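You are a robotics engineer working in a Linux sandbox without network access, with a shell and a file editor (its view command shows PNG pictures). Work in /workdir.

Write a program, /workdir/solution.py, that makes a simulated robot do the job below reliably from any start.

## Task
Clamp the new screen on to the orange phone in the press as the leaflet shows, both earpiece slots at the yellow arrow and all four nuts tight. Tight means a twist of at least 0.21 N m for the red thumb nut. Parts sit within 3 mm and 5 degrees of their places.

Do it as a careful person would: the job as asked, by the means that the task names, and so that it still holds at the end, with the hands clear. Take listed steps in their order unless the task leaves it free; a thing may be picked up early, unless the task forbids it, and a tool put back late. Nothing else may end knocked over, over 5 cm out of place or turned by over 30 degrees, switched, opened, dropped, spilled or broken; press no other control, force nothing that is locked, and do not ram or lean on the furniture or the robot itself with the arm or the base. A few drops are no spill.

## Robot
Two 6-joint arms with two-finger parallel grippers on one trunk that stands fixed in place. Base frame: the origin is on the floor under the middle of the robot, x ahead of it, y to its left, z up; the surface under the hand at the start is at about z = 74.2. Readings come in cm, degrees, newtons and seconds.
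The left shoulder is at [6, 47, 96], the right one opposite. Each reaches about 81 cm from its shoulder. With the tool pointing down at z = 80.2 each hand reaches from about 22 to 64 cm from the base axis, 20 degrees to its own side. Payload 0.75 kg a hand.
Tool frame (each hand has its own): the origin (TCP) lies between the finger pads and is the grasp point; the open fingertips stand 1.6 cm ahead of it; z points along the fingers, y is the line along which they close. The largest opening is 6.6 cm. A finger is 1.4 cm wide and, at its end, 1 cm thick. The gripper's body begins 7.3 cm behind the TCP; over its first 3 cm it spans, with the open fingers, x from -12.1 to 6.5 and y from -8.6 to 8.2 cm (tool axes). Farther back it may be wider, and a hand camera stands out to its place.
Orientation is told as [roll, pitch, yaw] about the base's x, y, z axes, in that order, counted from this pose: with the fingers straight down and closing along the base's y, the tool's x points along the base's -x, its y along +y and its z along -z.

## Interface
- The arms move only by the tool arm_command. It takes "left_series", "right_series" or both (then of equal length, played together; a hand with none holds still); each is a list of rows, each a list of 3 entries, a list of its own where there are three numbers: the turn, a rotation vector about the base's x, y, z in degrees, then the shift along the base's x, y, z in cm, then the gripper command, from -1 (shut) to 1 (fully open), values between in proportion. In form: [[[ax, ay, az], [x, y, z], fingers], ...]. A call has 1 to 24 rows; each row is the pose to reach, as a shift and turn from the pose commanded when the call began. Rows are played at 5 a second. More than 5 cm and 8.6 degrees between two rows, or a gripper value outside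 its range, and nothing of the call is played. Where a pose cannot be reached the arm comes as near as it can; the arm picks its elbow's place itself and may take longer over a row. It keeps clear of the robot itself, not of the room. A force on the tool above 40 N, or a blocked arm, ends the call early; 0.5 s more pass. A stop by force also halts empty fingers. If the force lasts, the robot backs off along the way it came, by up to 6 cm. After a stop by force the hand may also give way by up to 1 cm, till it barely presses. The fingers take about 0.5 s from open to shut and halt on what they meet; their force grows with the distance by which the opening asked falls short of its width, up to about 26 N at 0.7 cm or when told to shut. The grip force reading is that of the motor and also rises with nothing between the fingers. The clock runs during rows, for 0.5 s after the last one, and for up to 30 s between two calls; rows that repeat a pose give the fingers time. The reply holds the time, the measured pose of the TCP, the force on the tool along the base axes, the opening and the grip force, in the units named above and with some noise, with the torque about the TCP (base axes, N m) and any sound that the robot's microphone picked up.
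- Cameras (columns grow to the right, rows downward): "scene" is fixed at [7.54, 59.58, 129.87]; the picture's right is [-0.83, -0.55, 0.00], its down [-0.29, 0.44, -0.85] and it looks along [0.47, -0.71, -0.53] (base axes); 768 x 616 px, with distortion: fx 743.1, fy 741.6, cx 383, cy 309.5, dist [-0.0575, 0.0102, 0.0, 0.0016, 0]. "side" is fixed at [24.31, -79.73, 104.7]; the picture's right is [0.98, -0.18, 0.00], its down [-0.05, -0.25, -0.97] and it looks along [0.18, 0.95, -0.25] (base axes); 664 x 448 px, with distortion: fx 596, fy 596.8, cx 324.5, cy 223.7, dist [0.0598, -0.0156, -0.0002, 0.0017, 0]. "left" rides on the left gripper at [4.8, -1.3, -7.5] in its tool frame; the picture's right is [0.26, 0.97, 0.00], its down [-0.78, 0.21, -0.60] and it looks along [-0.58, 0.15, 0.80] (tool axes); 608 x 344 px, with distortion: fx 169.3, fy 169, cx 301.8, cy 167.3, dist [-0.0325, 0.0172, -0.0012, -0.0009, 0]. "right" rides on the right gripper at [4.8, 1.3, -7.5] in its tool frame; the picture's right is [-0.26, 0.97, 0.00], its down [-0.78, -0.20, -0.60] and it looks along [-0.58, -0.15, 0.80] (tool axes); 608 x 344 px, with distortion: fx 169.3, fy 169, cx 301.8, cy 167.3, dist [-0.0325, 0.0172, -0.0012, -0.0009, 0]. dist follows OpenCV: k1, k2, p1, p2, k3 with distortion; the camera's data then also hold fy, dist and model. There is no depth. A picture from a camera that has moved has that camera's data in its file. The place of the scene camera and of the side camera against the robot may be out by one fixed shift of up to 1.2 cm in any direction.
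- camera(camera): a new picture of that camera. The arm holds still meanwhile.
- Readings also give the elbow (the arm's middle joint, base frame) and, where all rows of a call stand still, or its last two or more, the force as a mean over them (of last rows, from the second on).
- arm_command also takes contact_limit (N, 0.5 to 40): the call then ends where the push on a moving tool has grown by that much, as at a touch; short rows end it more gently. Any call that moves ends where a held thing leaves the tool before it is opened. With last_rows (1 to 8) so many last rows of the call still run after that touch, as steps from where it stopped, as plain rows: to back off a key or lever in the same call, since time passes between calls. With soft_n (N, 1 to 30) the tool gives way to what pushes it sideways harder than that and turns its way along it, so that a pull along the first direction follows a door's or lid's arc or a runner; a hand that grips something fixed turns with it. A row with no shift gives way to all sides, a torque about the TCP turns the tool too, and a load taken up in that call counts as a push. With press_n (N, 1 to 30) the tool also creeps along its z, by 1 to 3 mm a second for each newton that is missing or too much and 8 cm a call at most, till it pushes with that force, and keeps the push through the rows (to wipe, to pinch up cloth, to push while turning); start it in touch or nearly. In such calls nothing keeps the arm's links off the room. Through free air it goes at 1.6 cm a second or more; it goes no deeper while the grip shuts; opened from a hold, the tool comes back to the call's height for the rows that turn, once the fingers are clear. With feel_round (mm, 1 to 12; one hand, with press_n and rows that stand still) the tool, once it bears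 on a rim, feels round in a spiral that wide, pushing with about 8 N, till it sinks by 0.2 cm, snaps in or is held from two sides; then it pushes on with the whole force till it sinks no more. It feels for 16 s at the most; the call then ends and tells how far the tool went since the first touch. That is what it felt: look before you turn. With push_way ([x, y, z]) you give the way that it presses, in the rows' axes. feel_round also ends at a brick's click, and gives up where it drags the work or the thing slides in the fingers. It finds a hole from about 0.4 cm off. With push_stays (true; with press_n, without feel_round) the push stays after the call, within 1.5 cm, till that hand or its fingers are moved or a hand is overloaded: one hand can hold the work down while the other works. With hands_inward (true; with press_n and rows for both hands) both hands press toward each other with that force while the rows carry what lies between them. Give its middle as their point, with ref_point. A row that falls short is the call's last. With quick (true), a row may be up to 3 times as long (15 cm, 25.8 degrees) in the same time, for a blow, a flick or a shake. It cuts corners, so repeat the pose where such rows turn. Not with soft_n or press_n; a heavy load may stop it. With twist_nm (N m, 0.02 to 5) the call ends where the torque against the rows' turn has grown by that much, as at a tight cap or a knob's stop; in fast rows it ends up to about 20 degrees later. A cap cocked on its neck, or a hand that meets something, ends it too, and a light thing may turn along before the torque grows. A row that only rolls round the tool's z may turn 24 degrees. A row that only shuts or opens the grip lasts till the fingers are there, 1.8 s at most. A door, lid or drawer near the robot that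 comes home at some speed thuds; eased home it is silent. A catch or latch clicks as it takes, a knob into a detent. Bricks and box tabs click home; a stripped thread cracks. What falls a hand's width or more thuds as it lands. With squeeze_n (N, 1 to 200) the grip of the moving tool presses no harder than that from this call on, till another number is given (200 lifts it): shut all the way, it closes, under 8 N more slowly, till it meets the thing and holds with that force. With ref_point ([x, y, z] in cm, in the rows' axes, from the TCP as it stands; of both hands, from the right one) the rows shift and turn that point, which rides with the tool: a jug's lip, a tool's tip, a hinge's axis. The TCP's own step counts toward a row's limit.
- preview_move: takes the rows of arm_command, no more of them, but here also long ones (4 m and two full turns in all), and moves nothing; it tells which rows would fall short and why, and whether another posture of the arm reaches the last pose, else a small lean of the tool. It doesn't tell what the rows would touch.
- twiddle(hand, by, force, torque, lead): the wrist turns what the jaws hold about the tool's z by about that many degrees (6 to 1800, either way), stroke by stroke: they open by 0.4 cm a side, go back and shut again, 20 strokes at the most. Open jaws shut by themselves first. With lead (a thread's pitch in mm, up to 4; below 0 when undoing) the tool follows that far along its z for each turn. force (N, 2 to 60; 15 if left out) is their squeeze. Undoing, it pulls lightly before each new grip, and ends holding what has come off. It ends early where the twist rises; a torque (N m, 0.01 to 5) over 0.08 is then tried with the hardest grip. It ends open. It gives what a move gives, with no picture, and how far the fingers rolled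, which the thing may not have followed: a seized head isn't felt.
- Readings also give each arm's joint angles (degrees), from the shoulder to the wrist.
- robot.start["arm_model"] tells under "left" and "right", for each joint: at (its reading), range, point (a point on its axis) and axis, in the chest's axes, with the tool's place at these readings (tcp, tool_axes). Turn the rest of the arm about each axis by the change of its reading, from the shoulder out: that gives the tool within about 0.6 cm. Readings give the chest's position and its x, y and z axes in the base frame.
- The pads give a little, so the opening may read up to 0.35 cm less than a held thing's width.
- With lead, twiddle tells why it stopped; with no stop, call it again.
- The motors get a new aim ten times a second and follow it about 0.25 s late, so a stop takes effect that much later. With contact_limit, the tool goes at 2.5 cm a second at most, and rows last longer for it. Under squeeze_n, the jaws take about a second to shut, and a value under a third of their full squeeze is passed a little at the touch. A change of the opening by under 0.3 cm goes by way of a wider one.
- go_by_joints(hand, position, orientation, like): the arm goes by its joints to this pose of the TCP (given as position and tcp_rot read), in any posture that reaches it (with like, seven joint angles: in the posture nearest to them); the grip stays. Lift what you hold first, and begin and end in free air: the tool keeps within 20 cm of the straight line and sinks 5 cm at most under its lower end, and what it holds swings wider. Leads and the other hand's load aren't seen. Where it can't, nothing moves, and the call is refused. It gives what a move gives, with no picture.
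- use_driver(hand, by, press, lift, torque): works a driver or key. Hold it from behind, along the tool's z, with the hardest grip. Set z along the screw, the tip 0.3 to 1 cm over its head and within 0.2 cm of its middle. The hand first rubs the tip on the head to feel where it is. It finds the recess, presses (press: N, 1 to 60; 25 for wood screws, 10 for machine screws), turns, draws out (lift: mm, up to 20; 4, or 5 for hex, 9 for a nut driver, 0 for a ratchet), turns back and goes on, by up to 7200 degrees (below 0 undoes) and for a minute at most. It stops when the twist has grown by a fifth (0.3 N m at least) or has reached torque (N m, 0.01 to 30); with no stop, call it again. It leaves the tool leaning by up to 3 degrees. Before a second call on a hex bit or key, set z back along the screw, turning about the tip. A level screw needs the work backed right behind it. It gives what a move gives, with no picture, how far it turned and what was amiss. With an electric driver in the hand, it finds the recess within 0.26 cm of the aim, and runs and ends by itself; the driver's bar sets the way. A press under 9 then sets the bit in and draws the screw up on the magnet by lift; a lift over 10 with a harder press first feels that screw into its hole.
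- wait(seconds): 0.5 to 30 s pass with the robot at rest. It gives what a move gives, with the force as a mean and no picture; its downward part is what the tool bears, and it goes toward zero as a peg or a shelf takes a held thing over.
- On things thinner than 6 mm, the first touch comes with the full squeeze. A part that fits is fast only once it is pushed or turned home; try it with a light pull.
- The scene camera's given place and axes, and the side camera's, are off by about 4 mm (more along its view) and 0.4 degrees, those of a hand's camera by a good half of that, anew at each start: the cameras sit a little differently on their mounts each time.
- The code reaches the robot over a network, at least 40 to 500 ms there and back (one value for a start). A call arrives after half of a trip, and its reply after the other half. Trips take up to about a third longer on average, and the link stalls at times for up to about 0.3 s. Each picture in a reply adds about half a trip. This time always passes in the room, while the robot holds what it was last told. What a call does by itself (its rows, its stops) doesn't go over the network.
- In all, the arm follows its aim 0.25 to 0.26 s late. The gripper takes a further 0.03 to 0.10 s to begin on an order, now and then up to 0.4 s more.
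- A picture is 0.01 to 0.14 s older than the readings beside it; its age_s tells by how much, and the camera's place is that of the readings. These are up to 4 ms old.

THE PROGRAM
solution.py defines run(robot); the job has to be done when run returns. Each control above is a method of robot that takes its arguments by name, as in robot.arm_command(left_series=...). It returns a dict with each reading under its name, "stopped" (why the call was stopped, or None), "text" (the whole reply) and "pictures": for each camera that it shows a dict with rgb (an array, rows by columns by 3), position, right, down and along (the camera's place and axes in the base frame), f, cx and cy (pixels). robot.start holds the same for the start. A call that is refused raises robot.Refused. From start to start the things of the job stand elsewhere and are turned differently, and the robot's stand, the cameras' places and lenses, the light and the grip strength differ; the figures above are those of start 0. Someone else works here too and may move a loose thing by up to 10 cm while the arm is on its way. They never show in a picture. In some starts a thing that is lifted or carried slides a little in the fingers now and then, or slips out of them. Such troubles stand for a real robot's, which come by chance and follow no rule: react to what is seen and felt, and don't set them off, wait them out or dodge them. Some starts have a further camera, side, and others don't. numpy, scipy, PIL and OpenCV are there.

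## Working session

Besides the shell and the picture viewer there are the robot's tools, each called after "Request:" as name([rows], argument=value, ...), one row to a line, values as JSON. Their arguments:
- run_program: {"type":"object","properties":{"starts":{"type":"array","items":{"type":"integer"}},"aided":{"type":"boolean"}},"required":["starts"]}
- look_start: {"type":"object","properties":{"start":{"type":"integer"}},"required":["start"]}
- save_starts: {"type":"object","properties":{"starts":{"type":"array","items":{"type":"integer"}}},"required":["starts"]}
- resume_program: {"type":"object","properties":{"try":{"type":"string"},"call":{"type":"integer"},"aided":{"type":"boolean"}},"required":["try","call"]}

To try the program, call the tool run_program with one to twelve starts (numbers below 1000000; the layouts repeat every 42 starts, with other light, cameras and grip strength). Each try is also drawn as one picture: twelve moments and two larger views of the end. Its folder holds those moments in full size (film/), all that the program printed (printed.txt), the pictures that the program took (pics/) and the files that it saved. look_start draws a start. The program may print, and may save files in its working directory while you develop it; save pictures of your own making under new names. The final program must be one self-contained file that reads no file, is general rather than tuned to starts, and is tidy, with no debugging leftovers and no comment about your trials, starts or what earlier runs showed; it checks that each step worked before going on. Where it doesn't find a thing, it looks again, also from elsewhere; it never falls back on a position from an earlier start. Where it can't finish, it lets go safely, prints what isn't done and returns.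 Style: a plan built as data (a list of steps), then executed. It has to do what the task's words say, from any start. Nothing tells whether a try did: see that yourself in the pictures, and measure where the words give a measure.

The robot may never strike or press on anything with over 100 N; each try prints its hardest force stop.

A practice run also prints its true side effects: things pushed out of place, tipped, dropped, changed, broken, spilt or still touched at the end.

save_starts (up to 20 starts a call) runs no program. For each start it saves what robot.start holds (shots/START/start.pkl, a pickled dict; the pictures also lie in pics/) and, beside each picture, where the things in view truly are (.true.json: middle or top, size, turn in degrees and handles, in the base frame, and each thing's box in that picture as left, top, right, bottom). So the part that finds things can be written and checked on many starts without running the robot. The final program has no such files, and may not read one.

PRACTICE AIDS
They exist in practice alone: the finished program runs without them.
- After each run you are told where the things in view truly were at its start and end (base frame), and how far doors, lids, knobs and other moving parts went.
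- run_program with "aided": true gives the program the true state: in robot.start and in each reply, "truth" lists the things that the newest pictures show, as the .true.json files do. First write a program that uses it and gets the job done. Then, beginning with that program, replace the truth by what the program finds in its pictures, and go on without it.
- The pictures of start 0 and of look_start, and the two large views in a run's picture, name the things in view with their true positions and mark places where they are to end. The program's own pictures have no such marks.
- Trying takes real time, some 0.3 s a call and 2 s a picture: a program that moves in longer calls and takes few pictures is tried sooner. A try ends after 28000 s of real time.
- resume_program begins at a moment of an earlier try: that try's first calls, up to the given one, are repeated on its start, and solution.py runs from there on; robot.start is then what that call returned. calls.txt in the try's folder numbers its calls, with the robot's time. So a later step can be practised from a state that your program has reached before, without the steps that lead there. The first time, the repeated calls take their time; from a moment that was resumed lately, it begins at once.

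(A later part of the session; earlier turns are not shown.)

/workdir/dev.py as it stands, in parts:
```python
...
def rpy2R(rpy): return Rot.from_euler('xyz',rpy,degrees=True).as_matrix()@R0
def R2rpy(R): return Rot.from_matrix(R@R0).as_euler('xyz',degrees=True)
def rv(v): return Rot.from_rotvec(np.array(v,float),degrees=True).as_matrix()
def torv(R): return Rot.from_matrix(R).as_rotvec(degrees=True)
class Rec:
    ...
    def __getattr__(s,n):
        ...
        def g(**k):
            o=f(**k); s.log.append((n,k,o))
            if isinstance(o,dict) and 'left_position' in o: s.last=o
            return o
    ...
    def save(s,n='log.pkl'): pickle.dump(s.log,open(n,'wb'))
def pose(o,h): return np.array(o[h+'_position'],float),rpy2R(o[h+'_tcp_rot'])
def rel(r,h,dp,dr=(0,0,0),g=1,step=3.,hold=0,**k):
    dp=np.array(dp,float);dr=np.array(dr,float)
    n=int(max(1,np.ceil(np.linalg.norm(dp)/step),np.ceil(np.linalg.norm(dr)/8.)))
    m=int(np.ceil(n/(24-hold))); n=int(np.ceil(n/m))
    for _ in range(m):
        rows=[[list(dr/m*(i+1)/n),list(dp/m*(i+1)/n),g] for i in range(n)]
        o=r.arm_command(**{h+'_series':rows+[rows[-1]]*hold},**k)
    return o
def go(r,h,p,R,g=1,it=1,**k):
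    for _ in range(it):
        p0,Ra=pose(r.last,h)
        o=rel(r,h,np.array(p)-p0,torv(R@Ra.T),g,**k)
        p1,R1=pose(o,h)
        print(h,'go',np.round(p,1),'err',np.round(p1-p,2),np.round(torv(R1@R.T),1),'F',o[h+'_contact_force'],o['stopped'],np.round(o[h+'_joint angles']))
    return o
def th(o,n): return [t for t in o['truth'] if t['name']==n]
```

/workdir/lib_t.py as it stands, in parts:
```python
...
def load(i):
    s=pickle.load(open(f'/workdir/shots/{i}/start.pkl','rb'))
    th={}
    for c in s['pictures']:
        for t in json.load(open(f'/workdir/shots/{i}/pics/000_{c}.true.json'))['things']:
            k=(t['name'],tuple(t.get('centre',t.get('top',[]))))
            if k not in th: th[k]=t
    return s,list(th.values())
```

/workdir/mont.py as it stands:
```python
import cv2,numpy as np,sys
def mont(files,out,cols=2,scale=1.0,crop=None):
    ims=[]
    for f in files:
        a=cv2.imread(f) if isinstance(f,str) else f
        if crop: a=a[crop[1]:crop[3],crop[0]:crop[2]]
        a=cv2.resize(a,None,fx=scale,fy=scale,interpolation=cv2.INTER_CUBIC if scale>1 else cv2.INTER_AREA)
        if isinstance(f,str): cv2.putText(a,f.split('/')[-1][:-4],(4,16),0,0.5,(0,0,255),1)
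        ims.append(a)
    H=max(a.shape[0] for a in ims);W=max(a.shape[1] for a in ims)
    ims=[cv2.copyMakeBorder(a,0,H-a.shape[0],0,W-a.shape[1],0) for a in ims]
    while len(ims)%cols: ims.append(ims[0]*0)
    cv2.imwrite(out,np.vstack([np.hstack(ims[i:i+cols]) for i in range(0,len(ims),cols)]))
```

View /workdir/v/a.png

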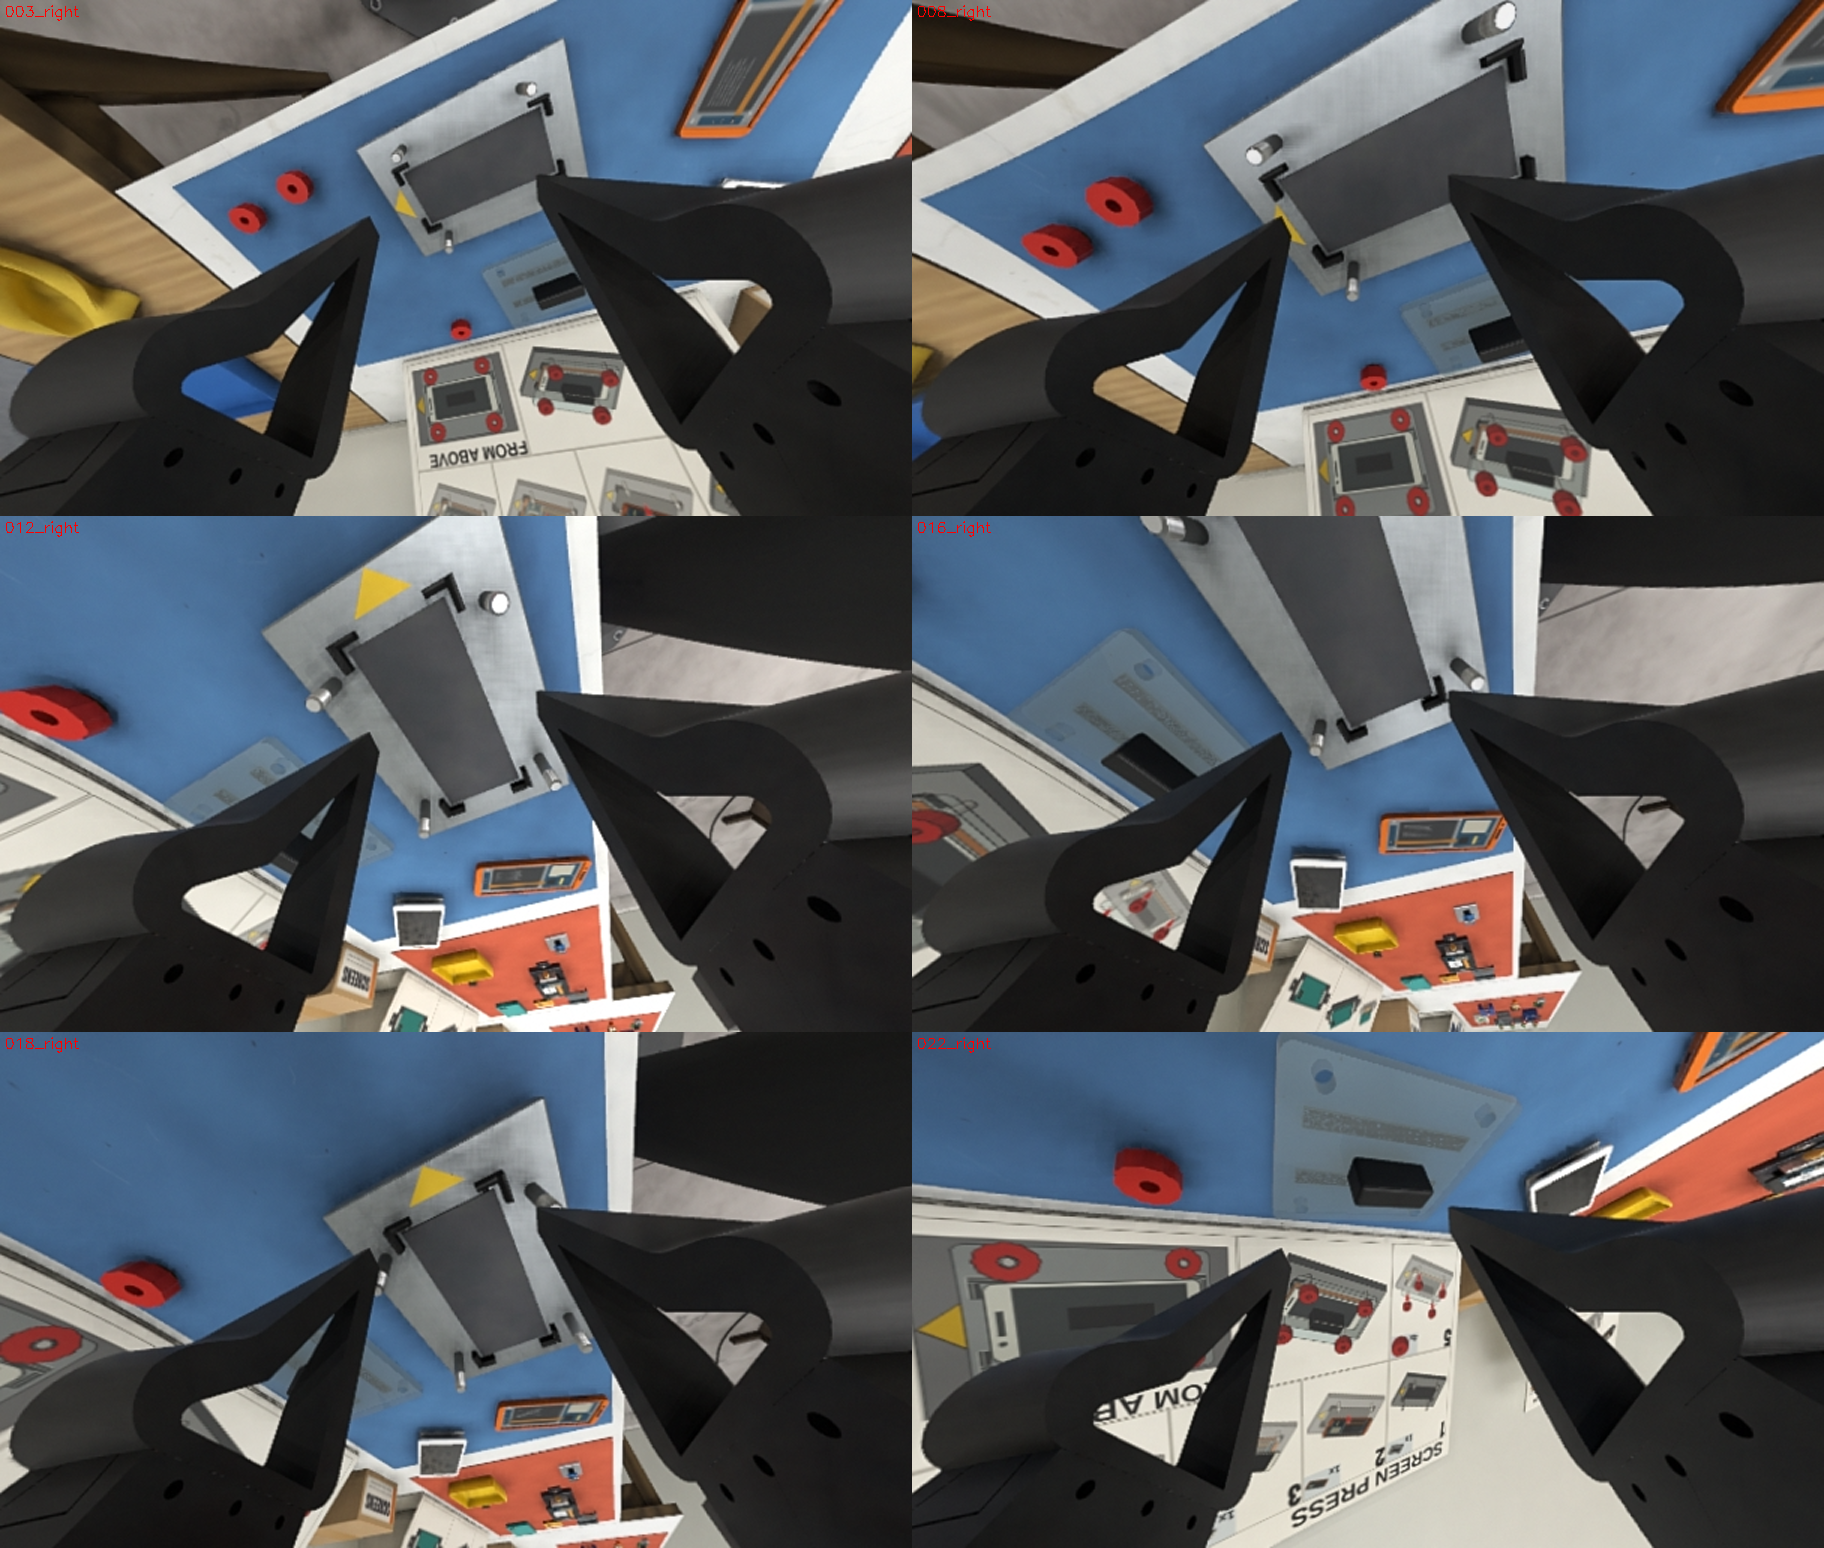

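View /workdir/v/b.png

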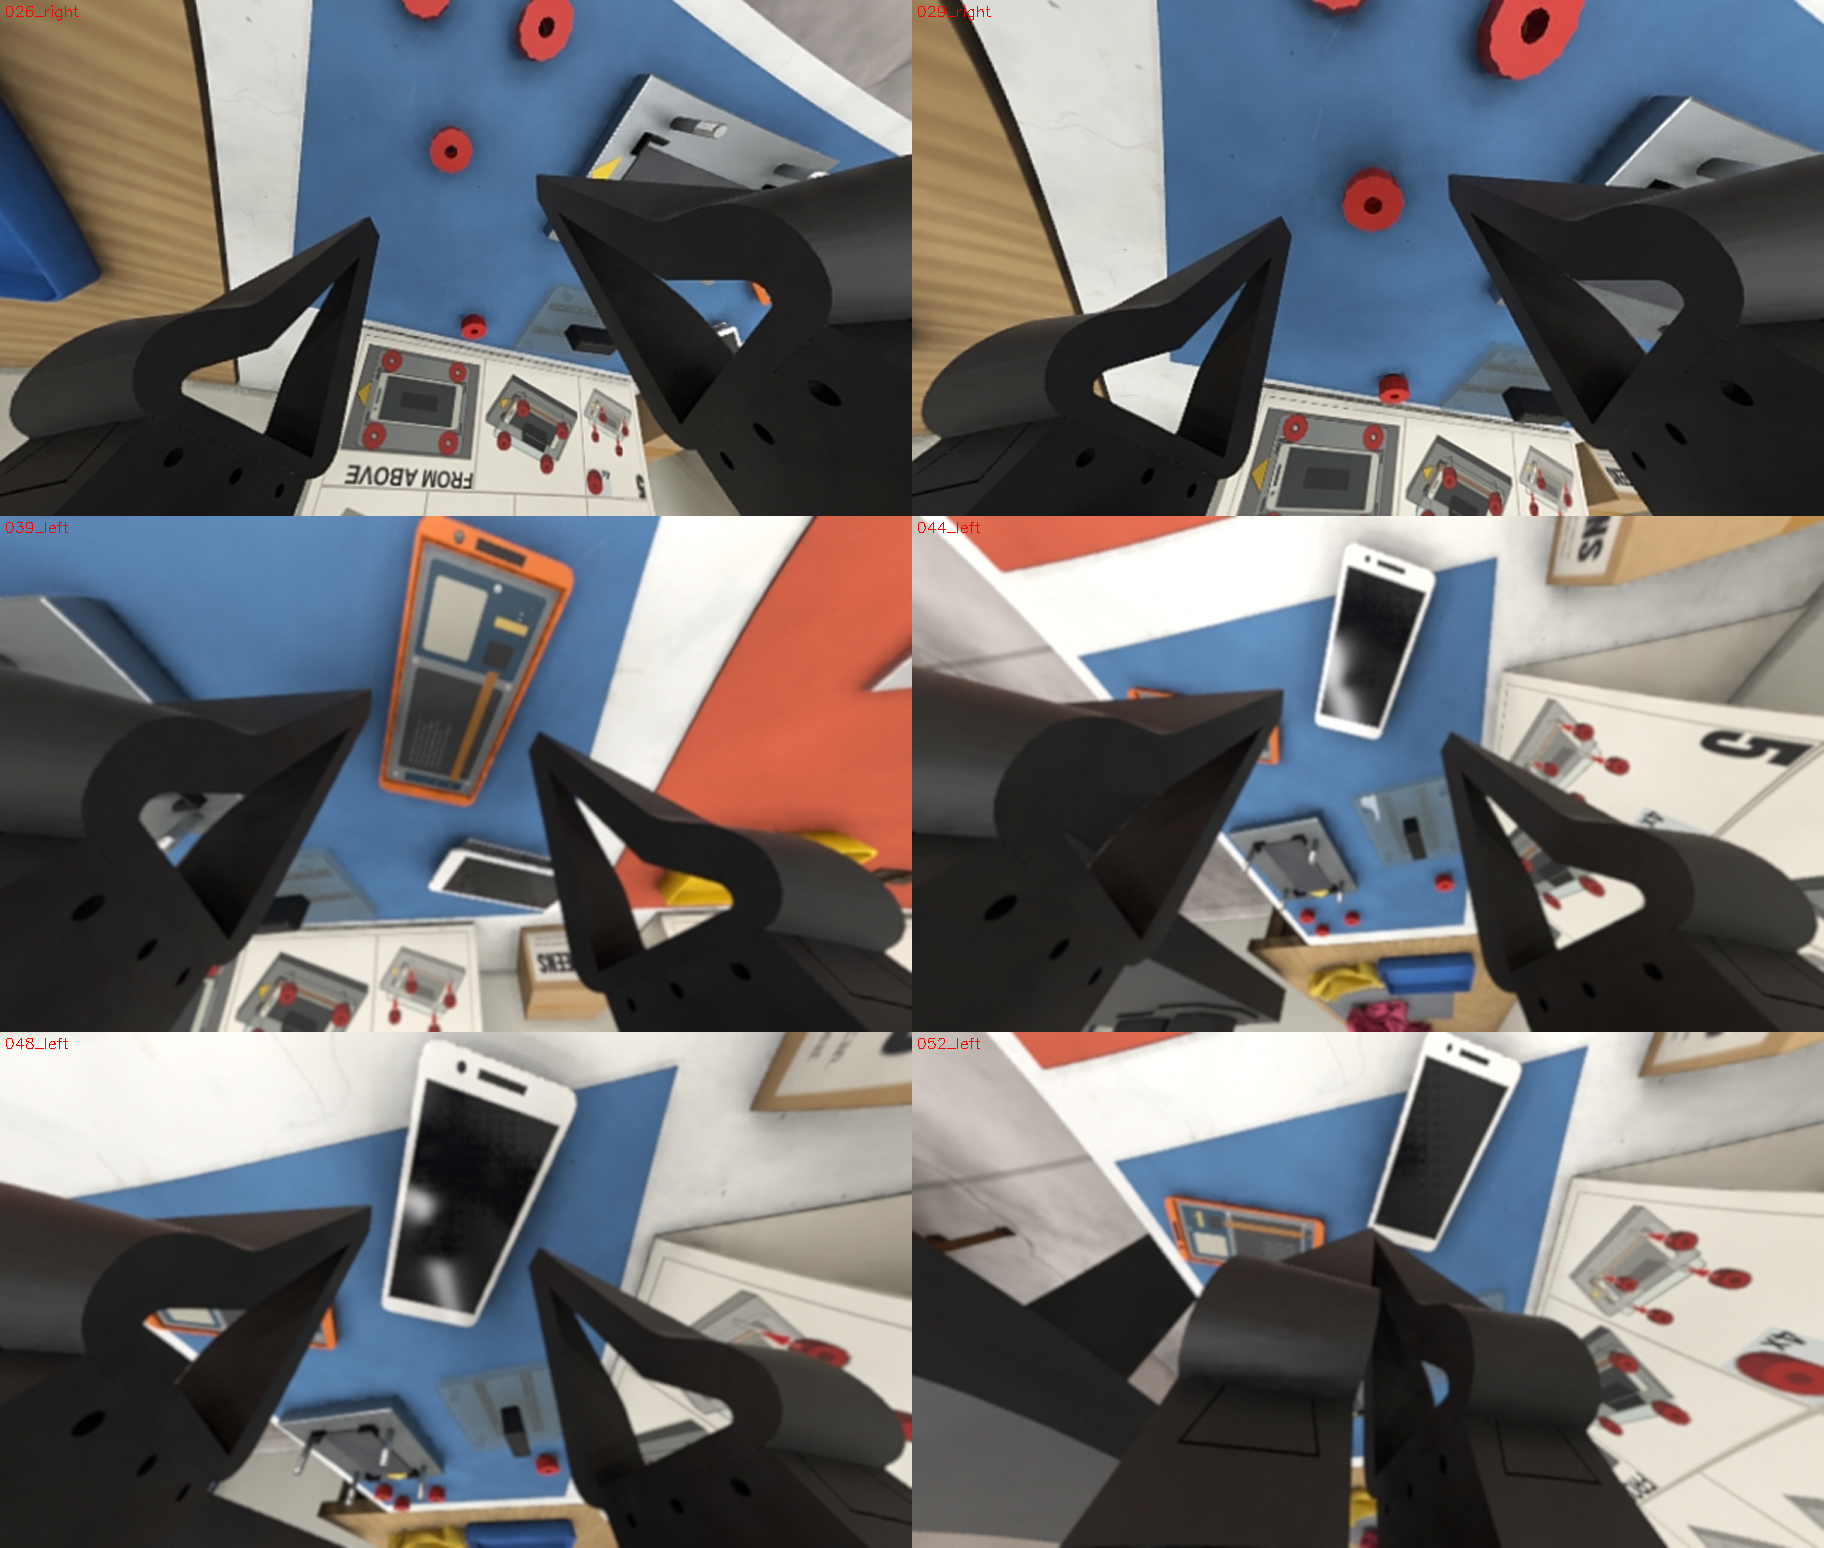

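View /workdir/v/c.png

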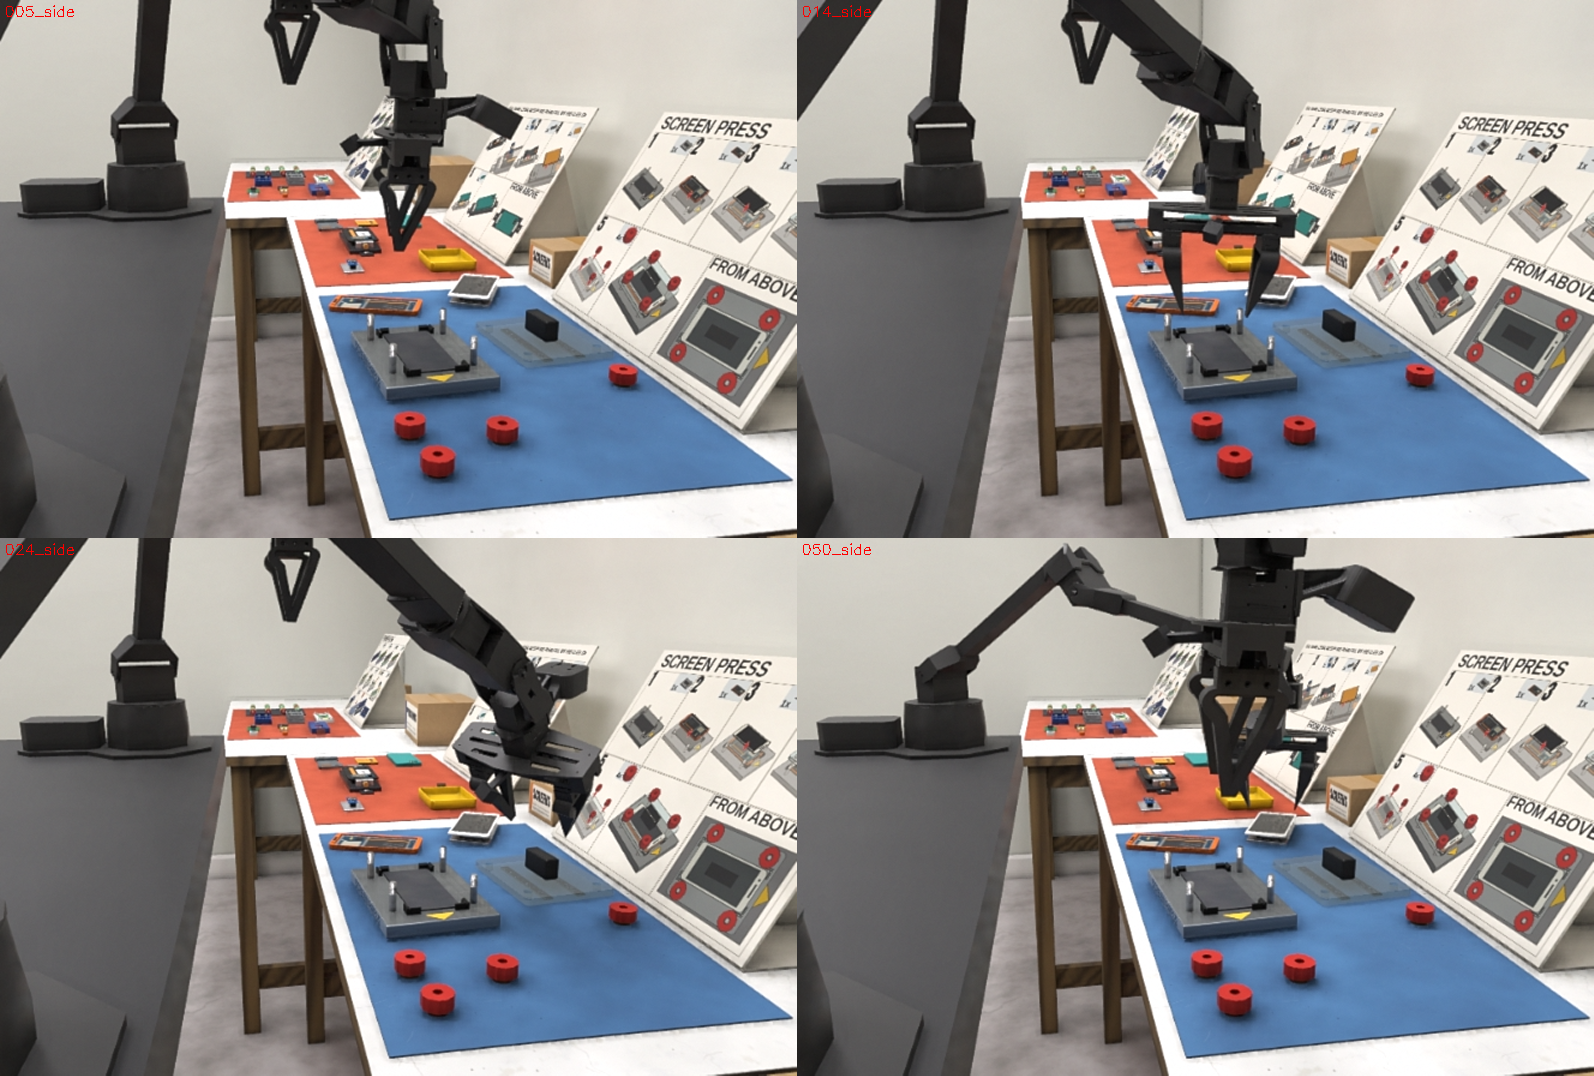

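```bash
cd /workdir; cat > vis0.py <<'E'
import numpy as np, cv2, pickle
from dev import *
from scipy.optimize import least_squares
def T(R=np.eye(3),p=(0,0,0)):
    M=np.eye(4);M[:3,:3]=R;M[:3,3]=p;return M
def camT(p):
    U,_,Vt=np.linalg.svd(np.c_[p['right'],p['down'],p['along']]); return T(U@Vt,p['position'])
def proj(p,X):
    X=np.asarray(X,float); z=np.maximum(X[...,2],1e-3); x=X[...,0]/z;y=X[...,1]/z; k1,k2,p1,p2,k3=p['dist']
    r=x*x+y*y; s=1+r*(k1+r*(k2+r*k3))
    return np.stack([p['f']*(x*s+2*p1*x*y+p2*(r+2*x*x))+p['cx'],p['fy']*(y*s+p1*(r+2*y*y)+2*p2*x*y)+p['cy']],-1)
def ap(M,X): return np.asarray(X,float)@M[:3,:3].T+M[:3,3]
def rect(p,Tco,w,h,z,res=50):
    xs=np.arange(-w,w,1/res);ys=np.arange(h,-h,-1/res);X,Y=np.meshgrid(xs,ys)
    uv=proj(p,ap(Tco,np.stack([X,Y,X*0+z],-1))).astype(np.float32)
    return cv2.remap(p['rgb'][...,::-1],uv[...,0],uv[...,1],cv2.INTER_CUBIC)
def grid(a,w,h,res=50):
    a=a.copy()
    for x in range(-int(w),int(w)+1):
        u=int(round((x+w)*res)); cv2.line(a,(u,0),(u,8),(0,0,255),1); cv2.putText(a,str(x),(u-5,20),0,0.4,(0,0,255))
        for y in range(-int(h),int(h)+1): a[min(int(round((h-y)*res)),a.shape[0]-1),min(u,a.shape[1]-1)]=(0,255,0); cv2.circle(a,(u,int(round((h-y)*res))),1,(0,255,0),-1)
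    for y in range(-int(h),int(h)+1): cv2.putText(a,str(y),(2,int((h-y)*res)+4),0,0.4,(0,0,255))
    return a
def pics(d):
    L=pickle.load(open(d+'/log.pkl','rb')); out=[]; last=None
    for n,k,o in L:
        if 'left_position' in o: last=o
        for c,p in o.get('pictures',{}).items(): out.append((c,p,last))
    return out
def pnp(p,X,uv,T0):
    f=lambda v:(proj(p,ap(T0@T(rv(v[:3]),v[3:]),X))-uv).ravel()
    s=least_squares(f,np.zeros(6)); return T0@T(rv(s.x[:3]),s.x[3:]),np.abs(s.fun).max()
E
python3 -c "
from vis0 import *
from mont import *
P=pics('runs/005_start0')
print([(i,c) for i,(c,p,o) in enumerate(P)])
Tw=T(rv([0,0,-86]),[40.7,-6.7,74.2])
ims=[]
for i in (4,8):
    p=P[i][1]; ims.append(cv2.resize(p['rgb'][0:220,150:420,::-1],None,fx=4,fy=4,interpolation=cv2.INTER_CUBIC))
ims[0]=cv2.resize(P[7][1]['rgb'][0:220,180:450,::-1],None,fx=4,fy=4,interpolation=cv2.INTER_CUBIC)
mont(ims,'v/a.png',2,1.0)
"
```

```text
[(0, 'scene'), (1, 'right'), (2, 'left'), (3, 'side'), (4, 'right'), (5, 'scene'), (6, 'side'), (7, 'right'), (8, 'right'), (9, 'scene'), (10, 'side'), (11, 'right'), (12, 'right'), (13, 'right'), (14, 'scene'), (15, 'side'), (16, 'right'), (17, 'right'), (18, 'left'), (19, 'left'), (20, 'scene'), (21, 'side'), (22, 'left'), (23, 'left'), (24, 'scene'), (25, 'side'), (26, 'left')]
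```

View /workdir/v/a.png

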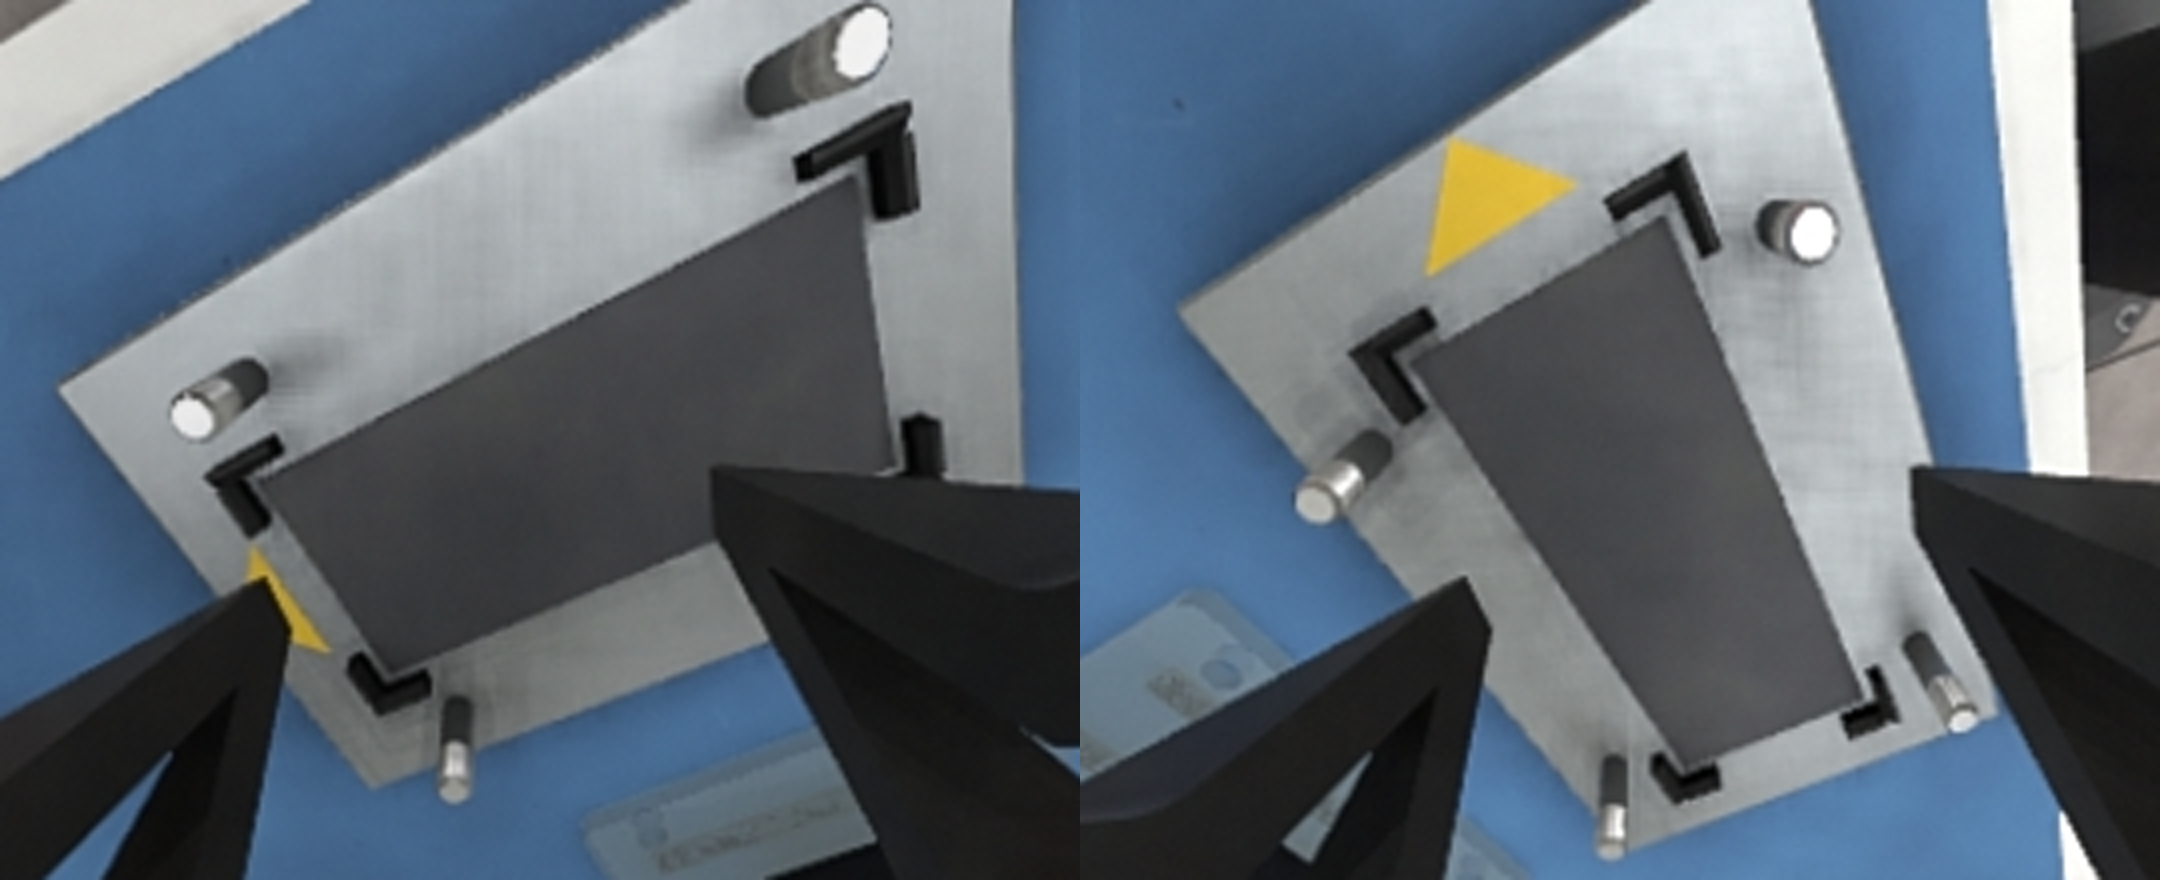

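```bash
cd /workdir; cat > m1.py <<'E'
from vis0 import *
from mont import *
P=pics('runs/005_start0')
Tw=T(rv([0,0,-86]),[40.7,-6.7,74.2])
def model(q):
    zb,a,b,sx,sy,ax,ay,at=q; zs=4.7; zp=zb+0.05
    A=[(8.6,-6,zb),(8.6,6,zb),(a,-b,zp),(a,b,zp),(-a,-b,zp),(-a,b,zp),(sx,-sy,zs),(sx,sy,zs),(-sx,-sy,zs),(ax,-ay,zb),(ax,ay,zb)]
    B=[(8.6,6,zb),(-8.6,-6,zb),(a,b,zp),(a,-b,zp),(-a,b,zp),(-a,-b,zp),(sx,sy,zs),(sx,-sy,zs),(-sx,sy,zs),(-sx,-sy,zs),(at,0,zb),(ax,ay,zb),(ax,-ay,zb)]
    return A,B
uA=np.array([(57,385),(373,787),(258,480),(388,675),(855,175),(895,465),(192,417),(454,787),(862,42),(253,547),(328,652)])/4+[180-.375,-.375]
uB=(np.array([(1178,310),(2000,712),(1415,360),(1663,215),(1687,768),(1862,700),(1318,500),(1812,232),(1611,846),(1962,718),(1450,135),(1426,277),(1578,184)])-[1080,0])/4+[150-.375,-.375]
T0=[np.linalg.inv(camT(P[i][1]))@Tw for i in(7,8)]
def Ts(v): return [T0[k]@T(rv(v[6*k:6*k+3]),v[6*k+3:6*k+6]) for k in(0,1)]
def f(v):
    A,B=model(v[12:]);t=Ts(v)
    return np.r_[(proj(P[7][1],ap(t[0],A))-uA).ravel(),(proj(P[8][1],ap(t[1],B))-uB).ravel()]
s=least_squares(f,np.r_[np.zeros(12),1.6,6,2.7,5.5,4.3,7,1.2,8.4]); print(s.x[12:].round(2),s.fun.round(1))
t=Ts(s.x)
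Tct=np.linalg.inv(camT(P[7][1]))
for k,i in enumerate((7,8)):
    true=Tw@np.linalg.inv(t[k]); nom=camT(P[i][1]); D=true@np.linalg.inv(nom)
    tcp=np.array(P[i][2]['right_position'])
    print('rot err',torv(D[:3,:3]).round(2),'cam err',(true-nom)[:3,3].round(2),'tcp err',(ap(D,tcp)-tcp).round(2))
mont([grid(rect(P[i][1],t[k],9.5,6.5,s.x[12],60),9.5,6.5,60) for k,i in enumerate((7,8))],'v/a.png',1)
E
python3 m1.py
```

```text
[1.74 6.1  2.7  5.12 4.49 7.13 1.57 8.6 ] [-0.5  0.3 -0.3  0.3  0.4  0.3  0.3 -0.7  0.3  0.2  0.1 -0.3  0.1 -0.2
 -0.4  0.4 -0.2  0.1 -0.1 -0.5  0.5 -0.   0.2  0.8 -0.5  0.8 -0.6 -0.1
  0.3 -0.1 -0.3 -0.3  0.5 -0.5 -0.   0.1  0.  -0.2  0.2  0.2 -0.3 -0.
 -0.1  0.1  0.4 -0.6  0.  -0.1]
rot err [ 0.91  2.38 -6.57] cam err [ 0.46 -0.03  0.57] tcp err [-0.02 -0.43  0.36]
rot err [ 1.06  2.37 -6.52] cam err [-0.18 -0.53  0.36] tcp err [ 0.04 -0.53  0.4 ]
```

View /workdir/v/a.png

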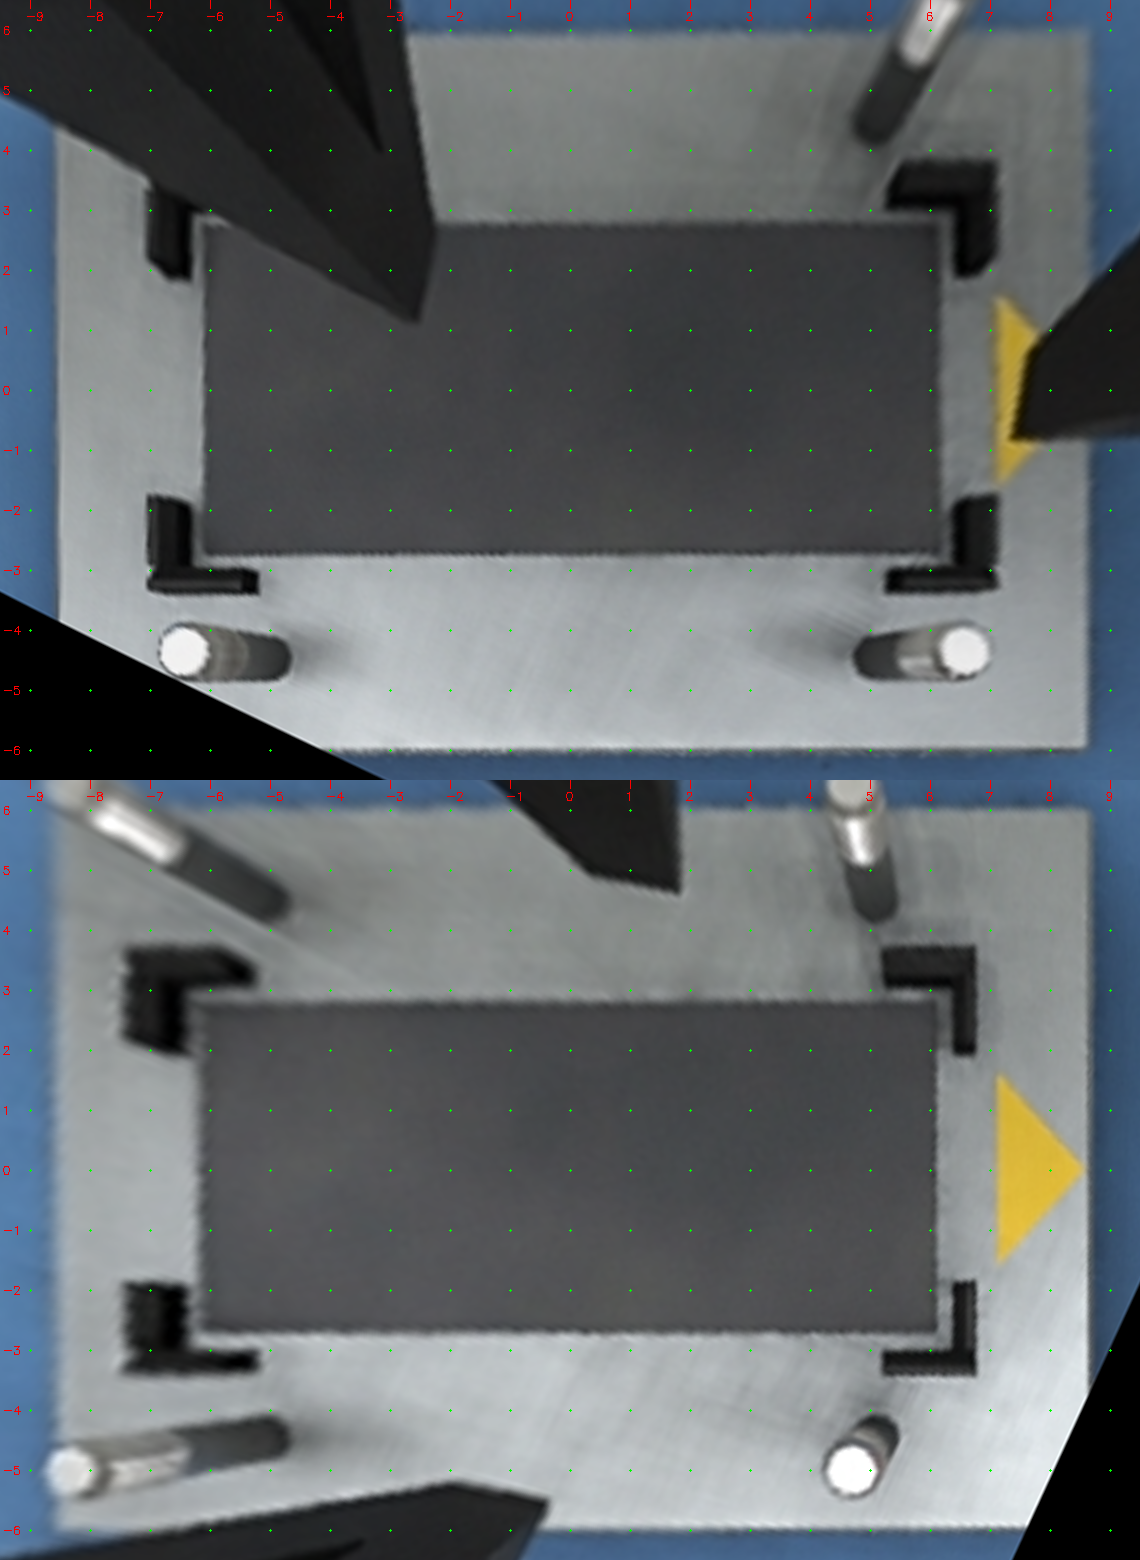

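```bash
cd /workdir; cat > kin0.py <<'E'
import numpy as np
from dev import *
from vis0 import T,ap
class Kin:
    def __init__(s,start,h):
        m=start['arm_model'][h]; k=[i for i,r in enumerate(m['range']) if r[1]>r[0]]; s.k=k
        s.at=np.array(m['at'])[k]; s.rng=np.array(m['range'])[k]; s.pt=np.array(m['point'])[k]+[0,0,96]
        s.ax=np.array(m['axis'])[k]; s.ax/=np.linalg.norm(s.ax,axis=1)[:,None]
        U,_,V=np.linalg.svd(np.array(m['tool_axes']).T); s.T0=T(U@V,np.array(m['tcp'])+[0,0,96])
    def fk(s,q,jac=False):
        M=np.eye(4);A=[];P=[]
        for a,p,d in zip(s.ax,s.pt,np.asarray(q)-s.at):
            A.append(M[:3,:3]@a);P.append(ap(M,p)); R=rv(a*d); M=M@T(R,p-R@p)
        M=M@s.T0
        if not jac: return M
        A=np.array(A);P=np.array(P)
        return M,np.vstack([np.cross(A,M[:3,3]-P).T*np.pi/180,A.T])
    def ik(s,M,q,n=30):
        q=np.array(q,float)
        for _ in range(n):
            F,J=s.fk(q,True); e=np.r_[M[:3,3]-F[:3,3],torv(M[:3,:3]@F[:3,:3].T)]
            if np.abs(e).max()<1e-4: break
            d=np.linalg.solve(J.T@J+1e-5*np.eye(6),J.T@e); q+=d*min(1,20/np.abs(d).max())
        return q
E
cat > solution.py <<'E'
import sys,os
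sys.path.insert(0,'/workdir')
from dev import *
def run(robot):
    r=Rec(robot)
    try: main(r)
    finally: r.save()
def main(r):
    rng=np.random.default_rng(1)
    c=np.array(th(r.start,'screen press')[0]['centre'])
    for h,sg in(('right',-1),('left',1)):
        sh=np.array([6,47*sg,0]); u=(c-sh)*[1,1,0]; d=np.linalg.norm(u); u/=d; az=np.degrees(np.arctan2(u[1],u[0])); t=np.array([-u[1],u[0],0])
        for i in range(14):
            tilt=rng.uniform(0,25); side=rng.uniform(-15,15); yaw=az+rng.choice([0,45,-45,90,-90,150*sg*-1*0+130,-130])
            z=rng.uniform(84,90)
            R=rv(u*side)@rv(-t*tilt)@rpy2R([0,0,yaw])
            p=c*[1,1,0]+[0,0,z]+rng.uniform(-4,4,3)*[1,1,0]-u*(z-76)*np.tan(np.radians(tilt))*0.7
            w=p-20*R[:,2]; ex=np.linalg.norm((w-sh)[:2])-57
            if ex>0: p-=u*ex
            # turn by yaw first so that the roll joint goes the short way
            p0,Ra=pose(r.last,h); y0=R2rpy(Ra)[2]; dy=((yaw-az+180)%360-180)-((y0-az+180)%360-180)
            if abs(dy)>100: rel(r,h,[0,0,3],[0,0,dy*0.7])
            go(r,h,p,R,hold=2); r.camera(camera=h)
        go(r,h,c*[1,1,0]-u*max(0,d-55)+[0,0,84],rpy2R([0,0,az]))
        print('small steps')
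        for v in (np.array([0,0,1.]),u,t):
            for s in (1,-1):
                for k in range(6):
                    o=rel(r,h,v*s*0.3,hold=0)
                r.camera(camera=h)
        for s in (1,-1):
            for k in range(4): rel(r,h,[0,0,0],[0,0,s*0.5])
        r.wait(seconds=5)
        if h=='right': go(r,h,[32,-25,98],rpy2R([0,0,0]))
    go(r,'left',[32,25,98],rpy2R([0,0,0]))
    go(r,'right',c*[1,1,0]+[0,-12,84],rpy2R([0,0,0]),g=-1,it=1)
    go(r,'right',c*[1,1,0]+[0,-12,76.3],rpy2R([0,0,0]),g=-1,it=2)
    for k in range(10):
        o=rel(r,'right',[0,1,0],g=-1,hold=3); print(o['right_position'],o['right_contact_force'],o['stopped'])
        if k%3==0: print(th(r.camera(camera='scene'),'screen press'))
    rel(r,'right',[0,-8,3],g=-1)
E
```

```text
(no output)
```

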